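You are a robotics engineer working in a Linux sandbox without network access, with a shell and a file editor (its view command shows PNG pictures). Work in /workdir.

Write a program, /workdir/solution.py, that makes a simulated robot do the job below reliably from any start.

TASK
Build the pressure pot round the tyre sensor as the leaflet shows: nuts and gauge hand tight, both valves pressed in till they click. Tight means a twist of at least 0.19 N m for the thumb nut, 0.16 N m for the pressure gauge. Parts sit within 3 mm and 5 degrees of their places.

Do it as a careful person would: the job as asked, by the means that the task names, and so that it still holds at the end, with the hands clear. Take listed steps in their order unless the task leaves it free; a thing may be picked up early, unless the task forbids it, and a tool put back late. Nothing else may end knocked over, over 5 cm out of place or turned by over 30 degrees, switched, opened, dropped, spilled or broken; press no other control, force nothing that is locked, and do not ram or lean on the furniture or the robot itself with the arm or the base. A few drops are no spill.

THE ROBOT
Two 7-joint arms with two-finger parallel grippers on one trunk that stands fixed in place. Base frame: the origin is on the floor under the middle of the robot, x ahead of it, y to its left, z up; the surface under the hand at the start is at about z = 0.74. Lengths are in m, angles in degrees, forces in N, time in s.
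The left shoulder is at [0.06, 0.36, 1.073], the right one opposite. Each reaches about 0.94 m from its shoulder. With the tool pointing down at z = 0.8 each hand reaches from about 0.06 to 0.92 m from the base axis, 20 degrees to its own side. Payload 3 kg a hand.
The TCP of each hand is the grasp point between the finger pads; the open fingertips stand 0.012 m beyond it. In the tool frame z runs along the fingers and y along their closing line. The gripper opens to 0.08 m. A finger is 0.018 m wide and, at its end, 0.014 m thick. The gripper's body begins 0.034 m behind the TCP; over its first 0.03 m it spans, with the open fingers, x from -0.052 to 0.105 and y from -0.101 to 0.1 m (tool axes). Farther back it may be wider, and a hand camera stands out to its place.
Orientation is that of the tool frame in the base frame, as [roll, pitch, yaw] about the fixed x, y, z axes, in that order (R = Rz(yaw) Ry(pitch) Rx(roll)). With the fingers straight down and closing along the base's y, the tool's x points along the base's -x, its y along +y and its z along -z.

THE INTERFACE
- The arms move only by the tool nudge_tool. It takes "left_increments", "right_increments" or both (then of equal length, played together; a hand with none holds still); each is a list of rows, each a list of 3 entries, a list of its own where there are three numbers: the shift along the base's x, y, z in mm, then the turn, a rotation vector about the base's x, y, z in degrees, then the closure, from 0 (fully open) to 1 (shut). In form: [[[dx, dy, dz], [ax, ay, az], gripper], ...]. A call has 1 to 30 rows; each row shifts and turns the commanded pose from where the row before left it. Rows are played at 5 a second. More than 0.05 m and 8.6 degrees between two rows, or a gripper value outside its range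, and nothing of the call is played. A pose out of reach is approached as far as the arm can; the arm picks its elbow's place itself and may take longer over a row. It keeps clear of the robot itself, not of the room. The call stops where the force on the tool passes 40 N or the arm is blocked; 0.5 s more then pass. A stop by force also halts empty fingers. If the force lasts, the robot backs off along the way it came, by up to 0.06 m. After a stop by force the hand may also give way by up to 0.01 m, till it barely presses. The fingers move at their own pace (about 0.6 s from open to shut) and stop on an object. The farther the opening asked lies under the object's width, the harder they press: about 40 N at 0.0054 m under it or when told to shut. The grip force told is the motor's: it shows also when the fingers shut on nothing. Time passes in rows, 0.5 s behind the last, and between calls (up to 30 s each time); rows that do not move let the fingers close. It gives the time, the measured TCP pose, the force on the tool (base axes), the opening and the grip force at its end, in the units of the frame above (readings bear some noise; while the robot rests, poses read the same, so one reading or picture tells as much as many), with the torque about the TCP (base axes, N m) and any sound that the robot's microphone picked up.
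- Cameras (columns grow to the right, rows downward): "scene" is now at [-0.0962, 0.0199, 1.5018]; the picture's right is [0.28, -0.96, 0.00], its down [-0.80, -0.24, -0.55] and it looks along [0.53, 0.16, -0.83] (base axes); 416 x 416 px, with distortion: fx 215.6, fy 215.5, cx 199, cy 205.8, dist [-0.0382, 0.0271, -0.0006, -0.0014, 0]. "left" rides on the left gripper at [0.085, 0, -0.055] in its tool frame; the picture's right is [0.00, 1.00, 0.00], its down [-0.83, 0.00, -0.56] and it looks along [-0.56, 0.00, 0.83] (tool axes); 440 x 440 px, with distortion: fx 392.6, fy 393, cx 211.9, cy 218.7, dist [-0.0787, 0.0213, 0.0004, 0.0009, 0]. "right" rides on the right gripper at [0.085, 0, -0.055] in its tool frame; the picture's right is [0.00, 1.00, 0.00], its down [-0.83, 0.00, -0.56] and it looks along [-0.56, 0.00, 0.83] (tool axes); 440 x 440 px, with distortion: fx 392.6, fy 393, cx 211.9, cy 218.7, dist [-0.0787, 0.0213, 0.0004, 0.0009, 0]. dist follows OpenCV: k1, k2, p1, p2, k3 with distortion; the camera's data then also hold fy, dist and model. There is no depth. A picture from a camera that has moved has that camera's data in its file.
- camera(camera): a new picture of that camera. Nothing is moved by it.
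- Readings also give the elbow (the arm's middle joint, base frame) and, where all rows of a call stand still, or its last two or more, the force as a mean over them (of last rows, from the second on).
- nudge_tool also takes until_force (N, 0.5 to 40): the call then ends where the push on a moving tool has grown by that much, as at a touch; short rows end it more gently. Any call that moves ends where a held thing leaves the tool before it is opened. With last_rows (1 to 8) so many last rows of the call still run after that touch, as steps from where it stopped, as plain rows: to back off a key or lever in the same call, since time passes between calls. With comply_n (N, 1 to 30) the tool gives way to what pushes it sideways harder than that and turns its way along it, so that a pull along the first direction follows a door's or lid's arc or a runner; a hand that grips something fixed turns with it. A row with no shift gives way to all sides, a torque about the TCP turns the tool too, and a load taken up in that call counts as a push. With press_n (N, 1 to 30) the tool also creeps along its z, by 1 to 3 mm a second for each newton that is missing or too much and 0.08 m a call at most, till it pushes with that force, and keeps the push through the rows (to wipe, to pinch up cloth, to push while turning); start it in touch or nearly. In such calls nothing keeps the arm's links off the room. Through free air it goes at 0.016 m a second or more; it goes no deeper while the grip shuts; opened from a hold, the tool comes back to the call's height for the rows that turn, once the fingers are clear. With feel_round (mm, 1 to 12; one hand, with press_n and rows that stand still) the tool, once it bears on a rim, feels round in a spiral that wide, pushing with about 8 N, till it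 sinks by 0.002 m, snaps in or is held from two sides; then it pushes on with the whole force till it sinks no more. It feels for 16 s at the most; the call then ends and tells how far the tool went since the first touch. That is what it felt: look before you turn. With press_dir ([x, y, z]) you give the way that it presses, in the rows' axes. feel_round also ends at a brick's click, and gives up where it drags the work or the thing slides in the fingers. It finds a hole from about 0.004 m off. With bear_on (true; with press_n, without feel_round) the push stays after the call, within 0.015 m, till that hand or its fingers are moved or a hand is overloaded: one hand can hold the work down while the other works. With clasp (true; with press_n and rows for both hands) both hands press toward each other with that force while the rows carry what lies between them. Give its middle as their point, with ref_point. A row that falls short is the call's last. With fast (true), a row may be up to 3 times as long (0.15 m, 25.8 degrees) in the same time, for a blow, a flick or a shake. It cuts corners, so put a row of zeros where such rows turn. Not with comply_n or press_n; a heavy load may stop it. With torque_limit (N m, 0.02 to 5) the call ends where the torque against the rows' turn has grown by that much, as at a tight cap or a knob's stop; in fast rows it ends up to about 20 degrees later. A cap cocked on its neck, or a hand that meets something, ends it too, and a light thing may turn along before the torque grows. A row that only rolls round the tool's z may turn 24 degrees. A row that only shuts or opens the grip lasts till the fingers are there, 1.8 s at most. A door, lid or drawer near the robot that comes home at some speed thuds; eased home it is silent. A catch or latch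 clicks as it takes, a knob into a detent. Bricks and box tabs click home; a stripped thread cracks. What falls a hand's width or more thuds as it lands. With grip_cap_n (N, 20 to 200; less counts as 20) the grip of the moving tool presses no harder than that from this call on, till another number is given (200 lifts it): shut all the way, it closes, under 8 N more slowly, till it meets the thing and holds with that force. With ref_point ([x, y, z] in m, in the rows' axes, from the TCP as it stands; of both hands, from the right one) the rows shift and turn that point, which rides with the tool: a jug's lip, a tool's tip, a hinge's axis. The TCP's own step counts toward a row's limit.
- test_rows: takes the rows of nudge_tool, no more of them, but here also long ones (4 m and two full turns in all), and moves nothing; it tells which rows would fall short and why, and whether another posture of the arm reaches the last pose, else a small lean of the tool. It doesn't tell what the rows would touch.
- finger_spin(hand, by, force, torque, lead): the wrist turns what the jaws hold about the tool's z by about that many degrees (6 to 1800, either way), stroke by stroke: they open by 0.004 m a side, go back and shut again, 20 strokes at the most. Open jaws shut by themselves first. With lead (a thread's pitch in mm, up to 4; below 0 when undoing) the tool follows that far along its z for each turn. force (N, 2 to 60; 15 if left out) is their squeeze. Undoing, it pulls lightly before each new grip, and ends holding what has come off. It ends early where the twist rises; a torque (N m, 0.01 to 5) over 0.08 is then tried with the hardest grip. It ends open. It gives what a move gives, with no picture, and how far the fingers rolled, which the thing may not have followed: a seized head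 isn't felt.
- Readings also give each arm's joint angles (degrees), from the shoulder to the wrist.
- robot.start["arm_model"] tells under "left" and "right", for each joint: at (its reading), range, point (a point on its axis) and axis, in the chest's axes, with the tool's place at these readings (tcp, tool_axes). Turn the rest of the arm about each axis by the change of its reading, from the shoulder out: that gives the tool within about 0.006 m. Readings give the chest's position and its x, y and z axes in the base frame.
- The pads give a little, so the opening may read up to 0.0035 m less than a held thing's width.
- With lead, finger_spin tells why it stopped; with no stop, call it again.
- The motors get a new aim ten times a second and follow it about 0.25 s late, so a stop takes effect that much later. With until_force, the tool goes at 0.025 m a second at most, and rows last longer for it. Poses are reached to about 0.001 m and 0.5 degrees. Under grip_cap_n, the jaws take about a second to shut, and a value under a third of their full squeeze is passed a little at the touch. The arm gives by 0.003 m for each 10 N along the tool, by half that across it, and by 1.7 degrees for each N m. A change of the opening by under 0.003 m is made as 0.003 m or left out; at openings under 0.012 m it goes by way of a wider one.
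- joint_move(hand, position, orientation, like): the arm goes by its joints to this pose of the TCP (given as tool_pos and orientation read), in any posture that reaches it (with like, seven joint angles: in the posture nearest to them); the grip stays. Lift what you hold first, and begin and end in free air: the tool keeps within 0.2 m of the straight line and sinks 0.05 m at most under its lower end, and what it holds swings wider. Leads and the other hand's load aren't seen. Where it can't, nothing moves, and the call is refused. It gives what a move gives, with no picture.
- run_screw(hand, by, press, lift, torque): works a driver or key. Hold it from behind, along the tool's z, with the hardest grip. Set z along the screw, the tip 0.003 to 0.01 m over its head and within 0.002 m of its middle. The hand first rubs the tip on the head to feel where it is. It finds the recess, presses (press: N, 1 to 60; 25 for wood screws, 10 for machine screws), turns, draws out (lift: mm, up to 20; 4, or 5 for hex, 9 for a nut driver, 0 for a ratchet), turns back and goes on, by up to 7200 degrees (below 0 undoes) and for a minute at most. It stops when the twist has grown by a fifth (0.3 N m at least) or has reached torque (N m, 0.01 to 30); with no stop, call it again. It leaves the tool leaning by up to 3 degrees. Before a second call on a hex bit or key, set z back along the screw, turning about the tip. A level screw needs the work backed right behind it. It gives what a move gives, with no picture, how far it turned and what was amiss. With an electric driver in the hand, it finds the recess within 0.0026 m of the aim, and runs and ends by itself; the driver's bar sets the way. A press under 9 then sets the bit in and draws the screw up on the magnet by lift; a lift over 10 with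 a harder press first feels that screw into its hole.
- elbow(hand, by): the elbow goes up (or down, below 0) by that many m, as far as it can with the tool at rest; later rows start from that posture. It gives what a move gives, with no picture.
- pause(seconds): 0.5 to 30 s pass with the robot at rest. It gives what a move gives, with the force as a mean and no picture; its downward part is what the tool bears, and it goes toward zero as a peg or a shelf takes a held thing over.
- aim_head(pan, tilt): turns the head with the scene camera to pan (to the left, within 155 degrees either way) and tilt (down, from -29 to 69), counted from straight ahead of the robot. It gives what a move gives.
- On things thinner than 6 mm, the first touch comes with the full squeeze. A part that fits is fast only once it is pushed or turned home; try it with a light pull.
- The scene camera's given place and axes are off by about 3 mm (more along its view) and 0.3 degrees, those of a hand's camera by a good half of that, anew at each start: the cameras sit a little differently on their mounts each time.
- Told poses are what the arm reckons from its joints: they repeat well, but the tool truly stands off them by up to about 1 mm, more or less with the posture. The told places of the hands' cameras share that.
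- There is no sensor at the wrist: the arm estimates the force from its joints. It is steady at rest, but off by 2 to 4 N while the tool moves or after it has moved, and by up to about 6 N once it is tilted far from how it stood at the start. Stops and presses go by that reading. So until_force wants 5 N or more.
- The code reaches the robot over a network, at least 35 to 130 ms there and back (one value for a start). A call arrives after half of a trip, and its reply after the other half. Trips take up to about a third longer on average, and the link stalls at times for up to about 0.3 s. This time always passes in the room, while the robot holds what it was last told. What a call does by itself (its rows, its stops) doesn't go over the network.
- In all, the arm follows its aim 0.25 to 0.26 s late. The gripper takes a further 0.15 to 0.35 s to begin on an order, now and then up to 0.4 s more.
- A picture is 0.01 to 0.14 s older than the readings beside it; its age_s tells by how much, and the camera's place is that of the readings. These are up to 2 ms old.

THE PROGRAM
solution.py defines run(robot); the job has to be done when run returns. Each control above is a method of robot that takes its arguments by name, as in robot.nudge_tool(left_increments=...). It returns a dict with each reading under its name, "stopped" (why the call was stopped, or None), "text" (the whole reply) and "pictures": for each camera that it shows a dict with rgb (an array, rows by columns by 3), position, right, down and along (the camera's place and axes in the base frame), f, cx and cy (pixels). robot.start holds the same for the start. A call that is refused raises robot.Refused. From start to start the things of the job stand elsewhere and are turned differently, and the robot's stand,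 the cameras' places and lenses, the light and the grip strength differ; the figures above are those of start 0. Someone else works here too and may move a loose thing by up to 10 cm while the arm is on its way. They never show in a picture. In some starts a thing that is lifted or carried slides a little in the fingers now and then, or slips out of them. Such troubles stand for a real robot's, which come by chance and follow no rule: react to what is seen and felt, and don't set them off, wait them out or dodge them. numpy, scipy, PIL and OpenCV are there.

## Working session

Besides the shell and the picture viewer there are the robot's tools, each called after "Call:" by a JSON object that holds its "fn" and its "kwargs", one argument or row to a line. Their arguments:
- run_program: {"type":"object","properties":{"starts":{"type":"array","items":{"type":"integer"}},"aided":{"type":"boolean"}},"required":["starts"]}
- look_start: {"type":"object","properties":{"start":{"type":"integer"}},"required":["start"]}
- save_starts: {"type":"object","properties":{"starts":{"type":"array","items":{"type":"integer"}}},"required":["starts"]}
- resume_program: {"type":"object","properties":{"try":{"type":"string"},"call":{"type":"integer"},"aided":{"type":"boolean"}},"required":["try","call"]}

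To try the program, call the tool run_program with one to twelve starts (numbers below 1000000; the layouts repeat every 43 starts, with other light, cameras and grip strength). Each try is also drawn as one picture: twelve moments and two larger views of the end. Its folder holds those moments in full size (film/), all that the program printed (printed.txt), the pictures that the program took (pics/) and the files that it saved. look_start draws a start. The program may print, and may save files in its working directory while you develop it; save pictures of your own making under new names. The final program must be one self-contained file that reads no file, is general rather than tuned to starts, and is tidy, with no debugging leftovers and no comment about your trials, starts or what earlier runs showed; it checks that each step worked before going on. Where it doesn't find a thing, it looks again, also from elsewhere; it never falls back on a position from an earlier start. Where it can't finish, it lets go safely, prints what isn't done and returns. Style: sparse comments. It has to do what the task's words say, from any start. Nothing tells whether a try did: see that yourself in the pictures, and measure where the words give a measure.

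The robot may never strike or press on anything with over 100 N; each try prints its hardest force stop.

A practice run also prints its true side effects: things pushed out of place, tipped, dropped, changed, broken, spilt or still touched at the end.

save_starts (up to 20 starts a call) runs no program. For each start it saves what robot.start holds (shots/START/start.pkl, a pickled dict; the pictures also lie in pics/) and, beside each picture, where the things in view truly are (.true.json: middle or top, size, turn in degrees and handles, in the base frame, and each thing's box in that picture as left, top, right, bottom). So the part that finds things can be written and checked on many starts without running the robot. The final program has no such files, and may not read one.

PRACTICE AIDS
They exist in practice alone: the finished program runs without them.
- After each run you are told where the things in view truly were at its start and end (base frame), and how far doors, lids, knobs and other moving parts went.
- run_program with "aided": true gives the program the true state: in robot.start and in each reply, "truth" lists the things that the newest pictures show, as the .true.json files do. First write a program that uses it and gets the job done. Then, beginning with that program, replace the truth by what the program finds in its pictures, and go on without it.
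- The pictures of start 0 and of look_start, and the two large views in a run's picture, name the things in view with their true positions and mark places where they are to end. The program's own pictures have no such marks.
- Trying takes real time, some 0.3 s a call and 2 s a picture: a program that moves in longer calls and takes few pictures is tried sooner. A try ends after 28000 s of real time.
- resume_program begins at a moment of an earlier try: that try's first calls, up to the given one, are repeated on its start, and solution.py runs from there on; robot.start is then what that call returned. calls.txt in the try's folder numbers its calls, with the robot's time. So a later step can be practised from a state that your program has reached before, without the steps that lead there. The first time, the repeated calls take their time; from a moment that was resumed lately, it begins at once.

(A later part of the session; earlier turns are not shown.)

```bash
cd /workdir; ls; wc -l solution.py src/*
```

```text
dev
pics
runs
shots
solution.py
src
start0
v
  1982 solution.py
   235 src/a_geom.py
    66 src/b_models.py
   157 src/c_vision.py
   269 src/d_detect.py
   211 src/e_arm.py
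   226 src/f_plan.py
   106 src/g_find.py
   237 src/h_handle.py
   373 src/i_job.py
    14 src/j_run.py
  3876 total
```

```bash
cd /workdir; cat src/i_job.py src/j_run.py
```

```text
TIGHT = {"nut": 0.28, "gauge": 0.25}


class Fitter(Handler):
    """Brings parts to their seats on the base."""

    @property
    def base(self):
        return self.world.all("base")[0]

    @property
    def fitted(self):
        return [thing for thing in self.world.things if thing.seat is not None]

    def move_base(self, T):
        self.base.T = T
        for thing in self.fitted:
            thing.T = T @ thing.seat

    def sight_base(self, views):
        """Correct the base's pose from these views; tells whether they bear it out."""
        lids = [thing for thing in self.fitted if thing.kind == "lid"]
        middle = pose(MIDDLES["base"])
        shape = placed(self.base.shape + [piece for lid in lids for piece in placed(lid.shape, lid.seat)], inv(middle))
        T, share = fit(views, shape, self.base.T @ middle, [2, 2, 0.4, 0.05, 0.05, 1], (4, 2, 1.2, 0.8),
                       self.world.bodies([self.base, *lids]), 2.0)
        log("base", r1(share, 2), six(inv(self.base.T) @ T @ inv(middle)))  #D
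        if share > 0.45:
            self.move_base(T @ inv(middle))
        return share > 0.45

    def over(self, arm, seat, height):
        return shifted(self.base.T @ seat @ inv(arm.hold), height * Z)

    def height(self, arm, seat):
        """How far the held thing is over its seat."""
        return float((arm.tool @ arm.hold)[2, 3] - (self.base.T @ seat)[2, 3])

    def bring(self, thing, seat, entry, drop=0.0):
        """Fetch a thing and hold it lined up just over the height at which it meets the pot."""
        goal = shifted(self.base.T @ seat, drop * Z)
        arm = self.fetch(thing, goal)
        cost = self.rate_spins(arm, thing, goal, arm.grasp, arm.grasp.width + 6, 25)
        if not np.isfinite(cost.min()):
            raise Unreachable(f"the {thing.kind} cannot be fitted in this hold")
        seat = seat @ pose(R=SPINS[thing.kind][cost.argmin()])
        if thing.kind in ("nut", "gauge"):
            seat = seat @ pose(R=turn(Z, arm.easiest(self.over(arm, seat, entry))[6] - arm.chain.low[6] - 25))
        if thing.kind == "lid":
            T = self.over(arm, seat, entry + 50)
            self.travel(arm, shifted(T, -70 * T[:3, 0]))
            self.survey_grip(arm, True)
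        self.travel(arm, self.over(arm, seat, entry + 10))
        self.survey_grip(arm, thing.kind != "lid")
        arm.line(self.over(arm, seat, entry + 3))
        self.survey_grip(arm, thing.kind != "lid")
        arm.trim(self.over(arm, seat, entry + 3))
        return arm, seat

    def survey_grip(self, arm, with_base):
        view, before = arm.picture(), arm.hold
        share = self.study_grip(arm, view)
        log("grip", r1(share, 2), six(arm.hold @ inv(before)), r1(arm.opening))  #D
        view.covers = view.covers + [(arm.held.shape, view.tool @ arm.hold)]
        if with_base and not self.sight_base([view]):
            raise Trouble("the base is not where it was")
        snap(f"{self.step:02d}_{int(self.link.state['time_s'])}", view, [self.base.body, *[t.body for t in self.fitted], (arm.held.shape, view.tool @ arm.hold)])  #D

    def lower(self, arm, seat, height, force=7, stride=1.5):
        """Lower the held thing straight down to this height or a touch; gives the height that it got to."""
        touched = arm.guarded(shifted(arm.aim, (height - self.height(arm, seat)) * Z), force, stride)
        log("lower", touched, r1(apply(inv(self.base.T @ seat), (arm.tool @ arm.hold)[:3, 3])), r1(arm.reading("force")))  #D
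        return self.height(arm, seat)

    def feel_in(self, arm, width=3, force=8):
        reply = arm.play([arm.aim], press_n=force, feel_round=width, press_dir=[0, 0, -1])
        log("feel", news(reply))  #D

    def slide_on(self, arm, seat, entry, height):
        """Get the held thing past its entry and down to this height over its seat."""
        if self.lower(arm, seat, max(height, entry - 5)) > entry - 2.2:
            self.feel_in(arm)
        if self.height(arm, seat) > entry - 2.2:
            raise Trouble(f"the {arm.held.kind} does not go in")
        if self.height(arm, seat) > height + 1:
            self.lower(arm, seat, height, 8, 2.5)
        return self.height(arm, seat)

    def let_go(self, arm, seat):
        thing = arm.held
        self.release(arm, arm.grasp.width + 7)
        thing.seat, thing.T = seat, self.base.T @ seat

    def inspect(self, thing, arm):
        """Look how a fitted thing lies; gives its pose against its seat."""
        views = self.two_views(thing, arm)
        self.sight_base(views)
        due, covers = self.base.T @ thing.seat, self.world.bodies([thing])
        found = [refit(thing.kind, shifted(due, lift * Z), views, [1.5, 1.5, 2, 2, 2, 2], covers, (4, 3, 2, 1.2, 0.8)) for lift in (0, 4, 8)]
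        thing.T, share = max(found, key=lambda fitted: fitted[1])
        log("inspect", r1(share, 2), six(inv(due) @ thing.T))  #D
        snap(f"{self.step:02d}_in", views[0], [thing.body, *covers])  #D
        if share < LEAST_EDGES[thing.kind]:
            seat, thing.seat = thing.seat, None
            self.measure(thing)
            thing.seat = seat
        return inv(due) @ thing.T

    def check_seat(self, thing, arm):
        """Make sure that a thing sits in its place; one that only stands proud is pressed down."""
        off = self.inspect(thing, arm)
        if thing.kind in ("seal", "tube", "lid") and np.linalg.norm(off[:2, 3]) < 4 and 1.8 < off[2, 3] < 16:
            self.tamp(thing)
            off = self.inspect(thing, None)
        turned = np.linalg.norm(rotvec(off[:3, :3])) if thing.kind == "sensor" else angle(off[:3, 2], Z)
        if np.linalg.norm(off[:2, 3]) > 2.8 or abs(off[2, 3]) > 2.2 or turned > (12 if thing.kind == "washer" else 4):
            thing.seat = None
            raise Trouble(f"the {thing.kind} does not sit in its place")
        thing.seat = thing.seat @ off

    def tamp(self, thing):
        """Press on a round thing where it stands highest."""
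        top, radius = (LID_PLATE, 45) if thing.kind == "lid" else (SEAL_HEIGHT if thing.kind == "seal" else TUBE_HEIGHT, 52)
        points = apply(thing.T, [radius * heading(a) + top * Z for a in range(0, 360, 15)])
        level = max(apply(self.base.T @ thing.seat, top * Z)[2] - 1, BOARD_Z + DISC_TOP + 1)
        arm, T = self.fingertip_pose(points[np.argsort(-points[:, 2])[:7]], 0, self.fitted[2:])
        self.travel(arm, shifted(T, 25 * Z))
        arm.grip(0)
        arm.line(shifted(T, 5 * Z))
        arm.guarded(shifted(T, (level + TIP - T[2, 3]) * Z), 9, 1.5)
        arm.line(shifted(T, 30 * Z), 8)
        arm.grip(80)

    def fingertip_pose(self, points, depth, skip):
        """A hand and its pose for pushing down on one of these points with shut fingers."""
        poses = np.array([leaning(point, TIP, lean, roll) for point in points for lean in (0, 10, -10) for roll in range(0, 360, 15)])
        options = [(self.rate(arm, np.array([shifted(T, -depth * Z) for T in poses]), 0, skip) + 200 * (1 + poses[:, 2, 2])
                    + np.linalg.norm(arm.aim[:2, 3] - points[0][:2]) / 300, arm) for arm in self.arms]
        cost, arm = min(options, key=lambda option: option[0].min())
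        if not np.isfinite(cost.min()):
            raise Unreachable("there is no way to press there")
        return arm, poses[cost.argmin()]


class Builder(Fitter):
    """The steps of the leaflet."""

    step = 0

    def fit_valve(self, valve, seat):
        if valve.seat is None:
            self.stand_valve(valve, seat)
        self.press_home(valve)

    def stand_valve(self, valve, seat):
        arm, seat = self.bring(valve, seat, SOCKET_TOP - seat[2, 3])
        self.lower(arm, seat, 3)
        for _ in range(2):
            self.feel_in(arm, 2.5, 13)
            self.survey_grip(arm, False)
            log("depth", r1(self.height(arm, seat)))  #D
            if self.height(arm, seat) < 7:
                return self.let_go(arm, seat)
        raise Trouble(f"the {valve.kind} does not go into its socket")

    def press_home(self, valve):
        """Push a valve that stands in its socket with shut fingers, bringing it upright on the way."""
        length = 2 * MIDDLES[valve.kind]
        top = apply(valve.T, length)
        arm, T = self.fingertip_pose([top], 2, [valve])
        self.travel(arm, shifted(T, 25 * Z))
        view = arm.picture()
        self.sight_base([view])
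        T = shifted(T, apply(valve.T, length) - top)
        pivot = pose(2 * Z)
        stance, share = fit([view], placed(valve.shape, inv(pivot)), shifted(valve.T, 5.5 * Z) @ pivot, [0.3, 0.3, 0.8, 4, 4, 0],
                            (6, 4, 2, 1.2, 0.8), [self.base.body], 2)
        lean = (apply(stance @ inv(pivot), length) - apply(valve.T, length)) * [1, 1, 0]
        log("lean", r1(share, 2), r1(lean), six(inv(valve.T) @ stance @ inv(pivot)))  #D
        snap(f"{self.step:02d}_lean", view, [self.base.body, (valve.shape, stance @ inv(pivot))])  #D
        if share < 0.35:
            valve.seat = None
            raise Gone(f"the {valve.kind} does not stand in its socket")
        arm.grip(0)
        arm.line(shifted(T, lean + 12 * Z))
        arm.trim(shifted(T, lean + 12 * Z))
        heard, slack = len(self.link.sounds), arm.reading("force")[2]
        arm.guarded(shifted(arm.aim, -14 * Z), 6, 1.5)
        log("touch", r1((arm.tool - T)[:3, 3]), r1(arm.reading("force")))  #D
        arm.play(between(arm.aim, shifted(arm.aim, -3 * Z), 1))
        sways = [1.8 * heading(a) for a in range(0, 720, 120)]
        aside = np.zeros(3)
        for _ in range(20):
            push = arm.reading("force")[2] - slack
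            if push > 29:
                if not sways:
                    break
                aside = sways.pop()
            drift = (T[:3, 3] + aside - arm.tool[:3, 3]) * [1, 1, 0]
            reply = arm.play(between(arm.aim, shifted(arm.aim, np.clip(0.8 * drift, -2, 2) - np.clip((32 - push) / 3, 0, 2.5) * Z), 1.2))
            if reply["stopped"] or self.link.sounds[heard:] or arm.tool[2, 3] < T[2, 3] - 4:
                break
        log("push", _, r1(push), len(sways), r1((arm.tool - T)[:3, 3]), r1(arm.reading("force")))  #D
        proud = arm.tool[2, 3] - T[2, 3]
        arm.line(shifted(T, 30 * Z), 8)
        arm.grip(80)
        if not (abs(proud) < 2 or self.link.sounds[heard:] and abs(proud) < 3.5):
            raise Trouble(f"the {valve.kind} did not click")

    def fit_sensor(self, sensor, seat):
        arm, seat = self.bring(sensor, seat, 7, 0.5)
        self.slide_on(arm, seat, 6, 0.8)
        self.let_go(arm, seat)
        self.check_seat(sensor, arm)

    def fit_ring(self, ring, seat):
        entry = ROD_TOP - seat[2, 3]
        drop = DISC_TOP - PLATE_TOP - 1 if seat[2, 3] < PLATE_TOP + 1 else 0.3
        arm, seat = self.bring(ring, seat, entry, drop)
        near = max(drop, DISC_TOP - seat[2, 3]) + 4
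        self.lower(arm, seat, near, 7, 4)
        self.survey_grip(arm, True)
        arm.trim(self.over(arm, seat, near))
        self.lower(arm, seat, drop - 3)
        self.let_go(arm, seat)
        self.check_seat(ring, arm)

    def fit_on_rods(self, thing, seat):
        entry = ROD_TOP - seat[2, 3]
        arm, seat = self.bring(thing, seat, entry, 2)
        self.slide_on(arm, seat, entry, -1 if thing.kind == "lid" else 2)
        self.let_go(arm, seat)
        self.check_seat(thing, arm)

    def fit_screwed(self, thing, seat):
        if thing.seat is None:
            self.run_down(self.start_thread(thing, seat), thing, seat)
        if thing.kind == "gauge":
            self.tighten(thing, seat)
        elif all(nut.seat is not None for nut in self.world.all("nut")) and len(self.world.all("nut")) == COUNTS["nut"]:
            for nut in self.world.all("nut"):
                self.tighten(nut, pose(nut.seat[:3, 3] * [1, 1, 0] + seat[2, 3] * Z))

    def start_thread(self, thing, seat):
        """Set a nut or the gauge on its thread and give it its first turn."""
        entry = (ROD_TOP if thing.kind == "nut" else LID_LEVEL + LID_TOP) - seat[2, 3]
        arm, seat = self.bring(thing, seat, entry)
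        if self.lower(arm, seat, 4) > entry - 0.5:
            self.feel_in(arm, 2.5, 5)
        while arm.joints[6] < arm.chain.high[6] - 80:
            if arm.play([arm.aim @ pose(R=turn(Z, 23 * k)) for k in (1, 2, 3)], press_n=5)["stopped"]:
                break
            log("roll", r1(apply(inv(self.base.T @ seat), (arm.tool @ arm.hold)[:3, 3])), r1(arm.reading("force")), r1(arm.opening))  #D
        before = self.height(arm, seat)
        caught = arm.guarded(shifted(arm.aim, 6 * Z), 6, 1.5)
        log("pull", caught, r1(before), r1(self.height(arm, seat)), r1(arm.reading("force")))  #D
        if before > entry - 2.5 or not caught or self.height(arm, seat) > before + 2.5:
            raise Trouble(f"the {thing.kind} does not take to its thread")
        arm.play([arm.aim], press_n=2)
        thing.seat, arm.held = shifted(seat, self.height(arm, seat) * Z), None
        thing.T = self.base.T @ thing.seat
        self.world.things.append(thing)
        return arm

    def run_down(self, arm, thing, seat):
        """Turn the thing between the fingers until it is tight; gives how far the last call turned it."""
        for _ in range(10):
            level = arm.tool[2, 3]
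            reply = self.link.call("finger_spin", hand=arm.name, by=1800, lead=1.0, torque=TIGHT[thing.kind])
            arm.aim, arm.closure = arm.tool, 1 - arm.opening / 80
            thing.seat = shifted(thing.seat, (arm.tool[2, 3] - level) * Z)
            thing.T = self.base.T @ thing.seat
            log("spin", r1((thing.seat - seat)[2, 3]), r1(apply(inv(thing.T), arm.tool[:3, 3])), r1(arm.reading("force")), news(reply))  #D
            if reply["stopped"] or thing.seat[2, 3] < seat[2, 3] - 4:
                break
        self.release(arm, min(arm.opening + 4, 80))
        if "torque" not in (reply["stopped"] or ""):
            raise Trouble(f"the {thing.kind} does not come tight: {reply['stopped']}")
        return reply["fingers rolled"]

    def tighten(self, thing, seat):
        """See that a thing is down on its seat and try it again with the full twist."""
        for _ in range(3):
            off = self.inspect(thing, None)
            rise = thing.seat[2, 3] + off[2, 3] - seat[2, 3]
            if np.linalg.norm(off[:2, 3]) > 3 or angle(off[:3, 2], Z) > 8:
                thing.seat = None
                raise Trouble(f"the {thing.kind} is not on its thread")
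            thing.seat = shifted(seat, rise * Z)
            thing.T = self.base.T @ thing.seat
            plan = min((self.plan_take(arm, thing, thing.T, HOLDS[thing.kind][0]) for arm in self.arms),
                       key=lambda plan: plan.cost + gap(plan.arm.aim[:3, 3], thing.centre) / 300)
            if not np.isfinite(plan.cost):
                raise Unreachable(f"there is no way to turn the {thing.kind}")
            arm, tool = plan.arm, pose(R=plan.spin) @ plan.hold.tool
            self.travel(arm, ahead(thing.T @ tool, -STANDOFF / 2))
            self.sight_base([arm.picture()])
            arm.grip(plan.hold.gape)
            if arm.guarded(thing.T @ tool, 9):
                raise Trouble(f"the fingers met something on the way to the {thing.kind}")
            arm.trim(thing.T @ tool, 0.5, 2)
            if self.run_down(arm, thing, seat) < 45 and abs(rise) < 2.5:
                return
        raise Trouble(f"the {thing.kind} does not come down on its seat")

    def steps(self):
        top = LID_LEVEL + LID_PLATE
        return [*[(self.fit_valve, kind, place - VALVE_STEM * Z) for kind, place in SOCKETS.items()],
                (self.fit_sensor, "sensor", (-6, 0, DISC_TOP)),
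                (self.fit_ring, "seal", PLATE_TOP * Z),
                (self.fit_ring, "tube", (PLATE_TOP + SEAL_HEIGHT) * Z),
                (self.fit_ring, "seal", (LID_LEVEL - SEAL_HEIGHT) * Z),
                (self.fit_on_rods, "lid", LID_LEVEL * Z),
                *[(self.fit_on_rods, "washer", rod + top * Z) for rod in RODS],
                *[(self.fit_screwed, "nut", rod + (top + WASHER_HEIGHT) * Z) for rod in RODS],
                (self.fit_screwed, "gauge", (LID_LEVEL + LID_TOP - GAUGE_STEM) * Z)]

    def build(self):
        for method, kind, place in self.steps()[self.step:]:
            log("STEP", self.step, kind)  #D
            keep(self, "step")  #D
            self.see_through(method, self.loose(kind), pose(place))
            self.step += 1

    def withdraw(self):
        """Put down whatever is held and take the hands away."""
        for arm in self.arms:
            with contextlib.suppress(Trouble):
                arm.aim = arm.tool
                self.lift_clear(arm)
                if arm.held:
                    self.put_away(arm)
        for arm in self.arms:
            with contextlib.suppress(Trouble):
                self.park(arm)

    def see_through(self, method, thing, seat):
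        for attempt in range(6):
            try:
                if attempt:
                    self.recover(thing, attempt)
                return method(thing, seat)
            except Trouble as trouble:
                print(f"{thing.kind}: {trouble}")
                log("TROUBLE", where(trouble))  #D
        raise Trouble(f"the {thing.kind} could not be fitted")

    def recover(self, thing, attempt):
        """Get the hands clear and find out how things stand."""
        lost = False
        for arm in self.arms:
            arm.aim = arm.tool
            if arm.held and not arm.grasp.fits(arm.opening):
                self.release(arm, min(arm.opening + 8, 80))
                lost = True
            self.lift_clear(arm)
        if lost:
            thing.T = resting(thing.kind, np.eye(3), thing.centre, self.world)
            self.find_again(thing)
        self.check_base()
        if self.holder(thing) and attempt % 2 == 0:
            self.put_away(self.holder(thing))

    def lift_clear(self, arm):
        lowest = min(arm.aim[2, 3], (arm.aim @ arm.hold)[2, 3] if arm.held else np.inf)
        if lowest < BOARD_Z + ROD_TOP + 30:
            arm.line(shifted(arm.aim, (BOARD_Z + ROD_TOP + 30 - lowest) * Z), 8)

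    def check_base(self):
        arm = next((arm for arm in self.arms if arm.held), None)
        if not self.sight_base(self.two_views(self.base, arm)):
            self.measure(self.base, arm)
            self.move_base(self.base.T)
def run(robot):
    job = Builder(robot)
    begin(job)  #D
    try:
        job.survey()
        job.measure(job.loose("base"))
        job.build()
        epilogue(job)  #D
    except Trouble as trouble:
        print(f"Stopped: {trouble}.")
    finally:
        job.withdraw()
        left = [kind for _, kind, _ in job.steps()[job.step:]]
        print("Not done: " + ", ".join(left) + "." if left else "The pot is built.")
```

```bash
cd /workdir; cat src/e_arm.py src/f_plan.py
```

```text
LET_GO = "left the tool"


class Trouble(Exception):
    """A step did not go as it should."""


class Unreachable(Trouble):
    """No posture does what is wanted."""


class Refusal(Trouble):
    """The robot did not take a call."""


class Slipped(Trouble):
    """What a hand held has left it."""


class Chain:
    """The kinematics of one arm, for many postures at once."""

    def __init__(self, model, chest):
        self.at = np.array(model["at"], float)
        self.low, self.high = np.array(model["range"], float).T
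        self.points = apply(chest, 1000 * np.array(model["point"]))
        self.axes = unit(np.array(model["axis"]) @ chest[:3, :3].T)
        self.tool = chest @ pose(1000 * np.array(model["tcp"]), np.array(model["tool_axes"]).T)

    def forward(self, q):
        R, p = np.tile(np.eye(3), (len(q), 1, 1)), np.zeros((len(q), 3))
        points, axes = [], []
        for k in range(7):
            points.append(R @ self.points[k] + p)
            axes.append(R @ self.axes[k])
            R = R @ turn(np.outer(q[:, k] - self.at[k], self.axes[k]))
            p = points[-1] - R @ self.points[k]
        return R @ self.tool[:3, :3], R @ self.tool[:3, 3] + p, np.stack(points, 1), np.stack(axes, 1)

    def solve(self, poses, seed, rounds):
        """Joint angles for the poses with the last joint left unbounded, and how far each falls short."""
        q = np.array(np.broadcast_to(seed, (len(poses), 7)), float)
        for _ in range(rounds + 1):
            R, p, points, axes = self.forward(q)
            error = np.c_[(poses[:, :3, 3] - p) / 300, np.radians(rotvec(poses[:, :3, :3] @ R.transpose(0, 2, 1)))]
            J = np.concatenate([np.cross(axes, p[:, None] - points) / 300, axes], 2)
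            step = (J @ np.linalg.solve(J.transpose(0, 2, 1) @ J + 2e-3 * np.eye(6), error[..., None]))[..., 0]
            q += np.degrees(step * np.minimum(1, 0.3 / (abs(step).max(1, keepdims=True) + 1e-9)))
            q[:, :6] = np.clip(q[:, :6], self.low[:6], self.high[:6])
        return q, 300 * np.linalg.norm(error, axis=1)

    def postures(self, poses):
        """Joint angles near the rest posture, whatever the roll about the tool."""
        upright = np.array([pose(T[:3, 3], swing(self.tool[:3, 2], T[:3, 2]) @ self.tool[:3, :3]) for T in poses])
        keys, first, back = np.unique(upright.round(2).reshape(-1, 16), axis=0, return_index=True, return_inverse=True)
        q, short = self.solve(upright[first], self.at, 30)
        q, short = q[back.ravel()], short[back.ravel()]
        R, _, _, axes = self.forward(q)
        middle = (self.low[6] + self.high[6]) / 2
        q[:, 6] = middle + wrap(q[:, 6] + (rotvec(poses[:, :3, :3] @ R.transpose(0, 2, 1)) * axes[:, 6]).sum(1) - middle)
        return q, short

    def strain(self, q, short):
        """Nought for an easy posture, growing towards the joints' limits and the stretched arm."""
        room = np.minimum(q - self.low, self.high - q)
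        cost = (np.clip(1 - room / 35, 0, None) ** 2).sum(1) * 4 + np.clip((60 - q[:, 3]) / 20, 0, None) ** 2
        return np.where((short < 1) & (room.min(1) > 4) & (q[:, 3] > 33), cost, np.inf)


def between(A, B, stride=40.0, twist=None):
    """Poses from A to B, one a row, rolling by the given twist about the tool."""
    lean = rotvec(swing(A[:3, 2], B[:3, 2]))
    if twist is None:
        twist = yaw_of((turn(lean) @ A[:3, :3]).T @ B[:3, 0])
    shift = B[:3, 3] - A[:3, 3]
    n = int(max(np.linalg.norm(shift) / stride, np.hypot(np.linalg.norm(lean), twist) / 8.2)) + 1
    return [pose(A[:3, 3] + k / n * shift, turn(lean, k / n) @ A[:3, :3] @ turn(Z, twist * k / n)) for k in range(1, n + 1)]


def ahead(T, d):
    return shifted(T, d * T[:3, 2])


def raised(T, height):
    return shifted(T, Z * max(0, height - T[2, 3]))


class Link:
    """The robot and its latest readings."""

    def __init__(self, robot):
        self.robot, self.state, self.sounds = robot, robot.start, []

    def call(self, name, **arguments):
        try:
            reply = getattr(self.robot, name)(**arguments)
        except self.robot.Refused as refusal:
            raise Refusal(f"{name} was refused: {refusal}") from None
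        if "time_s" in reply:
            self.state = reply
        if reply.get("heard"):
            self.sounds.append(str(reply["heard"]))
            log("heard", reply["heard"])  #D
        return reply


class Arm:
    def __init__(self, link, name):
        self.link, self.name = link, name
        self.side = 1 if name == "left" else -1
        state = link.state
        chest = pose(1000 * np.array(state["chest position"]), np.array(state["chest axes"]).T)
        self.chain = Chain(state["arm_model"][name], chest)
        self.aim, self.closure = self.tool, 0.0
        self.mount, self.tint = MOUNT, None
        self.held, self.hold, self.grasp = None, None, None

    def reading(self, what):
        return np.array(self.link.state[f"{self.name}_{what}"], float)

    @property
    def tool(self):
        return pose(1000 * self.reading("tool_pos"), Rotation.from_euler("xyz", self.reading("orientation"), degrees=True).as_matrix())

    @property
    def joints(self):
        return self.reading("joint angles")

    @property
    def opening(self):
        return 1000 * float(self.reading("grip_width"))

    def rows(self, poses):
        return [[(B[:3, 3] - A[:3, 3]).tolist(), rotvec(B[:3, :3] @ A[:3, :3].T).tolist(), self.closure]
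                for A, B in zip([self.aim, *poses], poses)]

    def play(self, poses, **options):
        for k in range(0, len(poses), 30):
            chunk = poses[k:k + 30]
            reply = self.link.call("nudge_tool", **{self.name + "_increments": self.rows(chunk)}, **options)
            self.aim = self.tool if reply["stopped"] or "press_n" in options else chunk[-1]
            if self.held and LET_GO in (reply["stopped"] or ""):
                raise Slipped(f"the {self.held.kind} slipped out of the fingers")
            if reply["stopped"]:
                break
        return reply

    def follow(self, poses):
        """Go through the poses in free air."""
        goal = poses[-1]
        for _ in range(3):
            reply = self.play(poses)
            miss = inv(goal) @ self.tool
            if not reply["stopped"] and np.linalg.norm(miss[:3, 3]) < 3.5 and np.linalg.norm(rotvec(miss[:3, :3])) < 2:
                return
            log("short", six(miss), reply["stopped"])  #D
            self.aim = self.tool
            if np.linalg.norm(miss[:3, 3]) > 15 or reply["stopped"] and LET_GO not in reply["stopped"]:
                break
            poses = between(self.aim, goal, 5)
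        raise Trouble(f"the {self.name} hand did not get there: {reply['stopped']}")

    def line(self, T, stride=20.0):
        self.follow(between(self.aim, T, stride))

    def trim(self, T, within=0.35, tries=4):
        """Take out what the arm's friction leaves between the tool and the pose."""
        for _ in range(tries):
            now = self.tool
            error = T[:3, 3] - now[:3, 3]
            if np.linalg.norm(error) < within:
                break
            self.play([pose(self.aim[:3, 3] + 0.7 * error, T[:3, :3])])

    def guarded(self, T, force, stride=4.0):
        """Move until something pushes back; tells whether it did."""
        return bool(self.play(between(self.aim, T, stride), until_force=force)["stopped"])

    def grip(self, opening, **options):
        self.closure = float(np.clip(1 - opening / 80, 0, 1))
        return self.play([self.aim], **options)

    def picture(self):
        return View(self.link.call("camera", camera=self.name)["pictures"][self.name], self)

    def track(self, poses, q=None):
        """The joint angles with which the arm would follow these poses, or None if it cannot."""
        path = [self.joints if q is None else q]
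        for T in poses:
            q, short = self.chain.solve(T[None], path[-1], 3)
            if short[0] > 6 or not self.chain.low[6] + 2 < q[0, 6] < self.chain.high[6] - 2:
                return None
            path.append(q[0])

    def easiest(self, T):
        return self.chain.postures(T[None])[0][0]

    def raise_elbow(self):
        easy, real = self.chain.forward(np.array([self.easiest(self.aim), self.joints]))[2][:, 3, 2]
        if easy - real > 25:
            self.link.call("elbow", hand=self.name, by=float(easy - real) / 1000)
            log("elbow", r1(easy - real), r1(self.joints, 0), r1(self.easiest(self.aim), 0), six(inv(self.aim) @ self.tool))  #D
            self.aim = self.tool

    def jump(self, T):
        """Go by the joints to the easiest posture for a pose."""
        self.link.call("joint_move", hand=self.name, position=(T[:3, 3] / 1000).tolist(), like=self.easiest(T).tolist(),
                       orientation=Rotation.from_matrix(T[:3, :3]).as_euler("xyz", degrees=True).tolist())
        log("jump", r1(self.joints, 0), r1(self.easiest(T), 0), six(inv(T) @ self.tool), news(self.link.state))  #D
        self.aim = self.tool
STANDOFF = 45.0


class Thing:
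    def __init__(self, kind, T):
        self.kind, self.T, self.shape = kind, T, SHAPES[kind]
        self.views, self.seat = [], None

    @property
    def body(self):
        return self.shape, self.T

    @property
    def centre(self):
        return apply(self.T, MIDDLES[self.kind])


class World:
    """What is known to stand on the table."""

    def __init__(self):
        self.board, self.leaflet, self.brink, self.things = None, None, None, []

    def bodies(self, skip=()):
        fixed = [(shape, T) for shape, T in ((BOARD, self.board), (LEAFLET, self.leaflet)) if T is not None]
        return fixed + [thing.body for thing in self.things if thing not in skip]

    def all(self, kind):
        return [thing for thing in self.things if thing.kind == kind]

    def showing(self, skip=()):
        """The bodies whose colours could be taken for a part's."""
        return [(LEAFLET, self.leaflet), (FLOOR, self.brink)] + [thing.body for thing in self.things if thing not in skip]

    def ground(self, P):
        """The height of the broad surface under each point."""
        level = np.where((abs(apply(inv(self.board), P)[..., :2]) < [165, 400]).all(-1), BOARD_Z, TABLE_Z)
        for thing in self.things:
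            if thing.kind == "base" or thing.kind == "lid" and thing.seat is not None:
                for piece in thing.shape[:3:2] if thing.kind == "base" else thing.shape[:1]:
                    top = apply(thing.T, piece.corners)[:, 2].max()
                    over = distance(P * [1, 1, 0] + (top - 1) * Z, [([piece], thing.T)]) < 0
                    level = np.where(over, np.maximum(level, top), level)
        return level

    def clearance(self, shape, poses, skip=(), enough=30.0):
        """For each pose, how far the shape keeps from everything."""
        poses = np.asarray(poses)
        own = shell(shape, 14)
        points = own @ poses[:, :3, :3].transpose(0, 2, 1) + poses[:, None, :3, 3]
        out = np.minimum(points[..., 2].min(1) - TABLE_Z, enough)
        broad = [(BOARD[:1], self.board), (LEAFLET, self.leaflet)]
        out = np.minimum(out, distance(points, [body for body in broad if body[1] is not None]).min(1))
        small = [thing.body for thing in self.things if thing not in skip]
        if self.board is not None:
            small.append((BOARD[1:], self.board))
        if not small:
            return out
        cloud = np.vstack([apply(T, cached_shell(pieces)) for pieces, T in small])
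        cloud = cloud[cloud[:, 2] > points[..., 2].min() - enough]
        low, high = own.min(0) - enough, own.max(0) + enough
        for k, T in enumerate(poses):
            if out[k] > 0:
                near = apply(inv(T), cloud[cloud[:, 2] > points[k, :, 2].min() - enough])
                near = near[((near > low) & (near < high)).all(1)]
                out[k] = min(out[k], distance(near, [(shape, np.eye(4))]).min(initial=enough))
        return out


SHELLS = {}


def cached_shell(pieces):
    for piece in pieces:
        if piece not in SHELLS:
            SHELLS[piece] = shell([piece], 5)
    return np.vstack([SHELLS[piece] for piece in pieces])


def crowding(room, least, ample):
    return np.where(room < least, np.inf, 4 * np.clip((ample - room) / (ample - least), 0, None) ** 2)


class Mover:
    """Takes the hands from place to place, clear of the world and of each other."""

    def __init__(self, robot):
        self.link = Link(robot)
        self.arms = [Arm(self.link, name) for name in ("right", "left")]
        self.world = World()

    def other(self, arm):
        return self.arms[arm is self.arms[0]]

    def limb_room(self, arm, q):
        """For each posture, how far the middle of the wrist and the forearm keeps from everything."""
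        points = arm.chain.forward(q)[2]
        forearm = points[:, 4, None] + np.linspace(0, 0.6, 4)[:, None] * (points[:, 3] - points[:, 4])[:, None]
        return np.minimum(distance(forearm, self.world.bodies()), forearm[..., 2] - TABLE_Z).min(1)

    def strain(self, arm, poses):
        q, short = arm.chain.postures(poses)
        return np.where(self.limb_room(arm, q) > 85, arm.chain.strain(q, short), np.inf)

    def rate(self, arm, poses, opening, skip=(), rise=0.0):
        """The cost of bringing the hand to each pose along its fingers, and of lifting it from there."""
        stands = [poses] + [np.array([ahead(T, -d) for T in poses]) for d in (STANDOFF / 3, STANDOFF)]
        if rise:
            stands.append(np.array([shifted(T, rise * Z) for T in poses]))
        cost = np.where(poses[:, 2, 2] < 0.05, 0.0, np.inf)
        for stand in stands:
            for shape, least, ample in ((fingers(opening), 0.4, 3.0), (PALM, 2.5, 14)):
                live = np.flatnonzero(np.isfinite(cost))
                if len(live):
                    cost[live] = np.maximum(cost[live], crowding(self.world.clearance(shape, stand[live], skip, ample), least, ample))
        live = np.flatnonzero(np.isfinite(cost))
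        if len(live):
            cost[live] += np.max([self.strain(arm, stand[live]) for stand in (stands[0], *stands[2:])], 0)
        return cost

    def outline(self, arm):
        return PALM + fingers(arm.opening) + (placed(arm.held.shape, arm.hold) if arm.held else [])

    def routes(self, start, goal):
        twist = yaw_of((swing(start[:3, 2], goal[:3, 2]) @ start[:3, :3]).T @ goal[:3, 0])
        for height in (0, 860, 900, 950, 1010, 1080):
            if 0 < height < min(start[2, 3], goal[2, 3]) + 10:
                continue
            up, over = (raised(T, height) for T in (start, goal))
            for roll in (twist, twist - np.copysign(360, twist)):
                yield ((between(start, up, 30) if height > start[2, 3] else []) + between(up, over, twist=roll)
                       + (between(over, goal, 25) if height > goal[2, 3] else []))

    def find_route(self, arm, start, q, goal):
        """Poses that lead to the goal clear of everything and leave the arm in an easy posture, or None."""
        shape, skip = self.outline(arm), [arm.held]
        ends = self.world.clearance(shape, [start, goal], skip)
        easy = arm.chain.forward(arm.easiest(goal)[None])[2][0]
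        for route in self.routes(start, goal):
            along = np.array([T[:3, 3] for T in route])
            need = np.minimum.reduce([np.full(len(route), 20.0)] + [
                end - 1 + 0.15 * np.linalg.norm(along - T[:3, 3], axis=1) for end, T in zip(ends, (start, goal))])
            path = arm.track(route, q) if (self.world.clearance(shape, route, skip) >= need).all() else None
            if path is not None:
                room, last = self.limb_room(arm, path), arm.chain.forward(path[-1:])[2][0]
                if room.min() > min(75, room[0] - 5) and np.linalg.norm(last[4] - easy[4]) < 45 and last[3, 2] > easy[3, 2] - 70:
                    return route
        return None

    def travel(self, arm, goal, alone=True):
        if alone:
            self.park(self.other(arm))
        arm.raise_elbow()
        steep = angle(goal[:3, 2], -Z) > 40 and angle(goal[:3, 2], arm.aim[:3, 2]) > 25
        route = None if steep else self.find_route(arm, arm.aim, arm.joints, goal)
        if route:
            arm.follow(route)
        else:
            self.swing_over(arm, goal)

    def swing_over(self, arm, goal):
        """Reach the goal by way of the joints, high above the table."""
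        rises = [between(arm.aim, shifted(raised(arm.aim, height), -back * X), 30) for height in (1060, 1010) for back in (0, 60, -60)]
        rise = next((poses for poses in rises if arm.track(poses) is not None and self.lifts_clear(arm, poses)), None)
        if rise is None:
            raise Unreachable(f"the {arm.name} hand cannot be lifted from there")
        arm.follow(rise)
        for height, back in itertools.product((1060, 1010), (60, 0, 120, -60)):
            over = shifted(raised(goal, height), -back * X)
            if np.isfinite(self.strain(arm, over[None])[0]) and self.swings_clear(arm, arm.easiest(over)):
                if self.find_route(arm, over, arm.easiest(over), goal):
                    with contextlib.suppress(Refusal):
                        arm.jump(over)
                        route = self.find_route(arm, arm.aim, arm.joints, goal)
                        if route:
                            return arm.follow(route)
        raise Unreachable(f"the {arm.name} hand finds no way there")

    def lifts_clear(self, arm, poses):
        room = self.world.clearance(self.outline(arm), [arm.aim, *poses], [arm.held])
        return room.min() >= min(room[0] - 1, 15)

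    def swings_clear(self, arm, q):
        R, p = arm.chain.forward(np.linspace(arm.joints, q, 16))[:2]
        return self.world.clearance(self.outline(arm), [pose(*stand) for stand in zip(p, R)], [arm.held], 40).min() >= 40

    def park(self, arm):
        rest = pose((360, 440 * arm.side, 1080), DOWN)
        if np.linalg.norm(arm.aim[:3, 3] - rest[:3, 3]) > 20:
            self.travel(arm, rest, alone=False)

    def viewpoints(self, arm, target, reach, unlike=(), skip=()):
        """Tool poses that centre the target in the picture, and their costs."""
        poses = []
        for yaw in range(-180, 180, 30):
            for pitch in (34, 22, 10, -5):
                R = turn(Z, yaw) @ turn(Y, pitch) @ DOWN
                poses.append(pose(target - R @ (MOUNT[:3, 3] + reach * MOUNT[:3, 2]), R))
        poses = np.array(poses)
        cost = self.strain(arm, poses)
        live = np.flatnonzero(np.isfinite(cost))
        if len(live):
            cost[live] += crowding(self.world.clearance(self.outline(arm), poses[live], [arm.held]), 15, 30)
        others = self.world.bodies([*skip, arm.held])
        for k in np.flatnonzero(np.isfinite(cost)):
            sight = poses[k, :3, :3] @ MOUNT[:3, 2]
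            cost[k] += angle(sight, -Z) / 20 + np.linalg.norm(rotvec(poses[k, :3, :3] @ arm.aim[:3, :3].T)) / 90
            cost[k] += sum(max(0, 38 - angle(sight, target - view.eye)) / 3 for view in unlike)
            cost[k] += 6 * hidden(target + np.array([[8, 0, 5], [-8, 0, 5], [0, 8, 5], [0, -8, 5]]), target - reach * sight, others, 0).mean()
        return poses, cost

    def look(self, target, reach, arm=None, unlike=(), skip=()):
        """Take a picture of the place with the hand that is best suited."""
        options = []
        for hand in [arm] if arm else [a for a in self.arms if not a.held]:
            for farther, penalty in ((0, 0), (70, 2.5)):
                poses, cost = self.viewpoints(hand, target, reach + farther, unlike, skip)
                away = np.linalg.norm(hand.aim[:2, 3] - target[:2]) / 250 - hand.side * target[1] / 300
                options.append((cost.min() + penalty + away, hand, poses[cost.argmin()]))
                if cost.min() < 4:
                    break
        cost, hand, goal = min(options, key=lambda option: option[0])
        if not np.isfinite(cost):
            raise Unreachable("there is no way to look at that place")
        self.travel(hand, goal)
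        return hand.picture()
```

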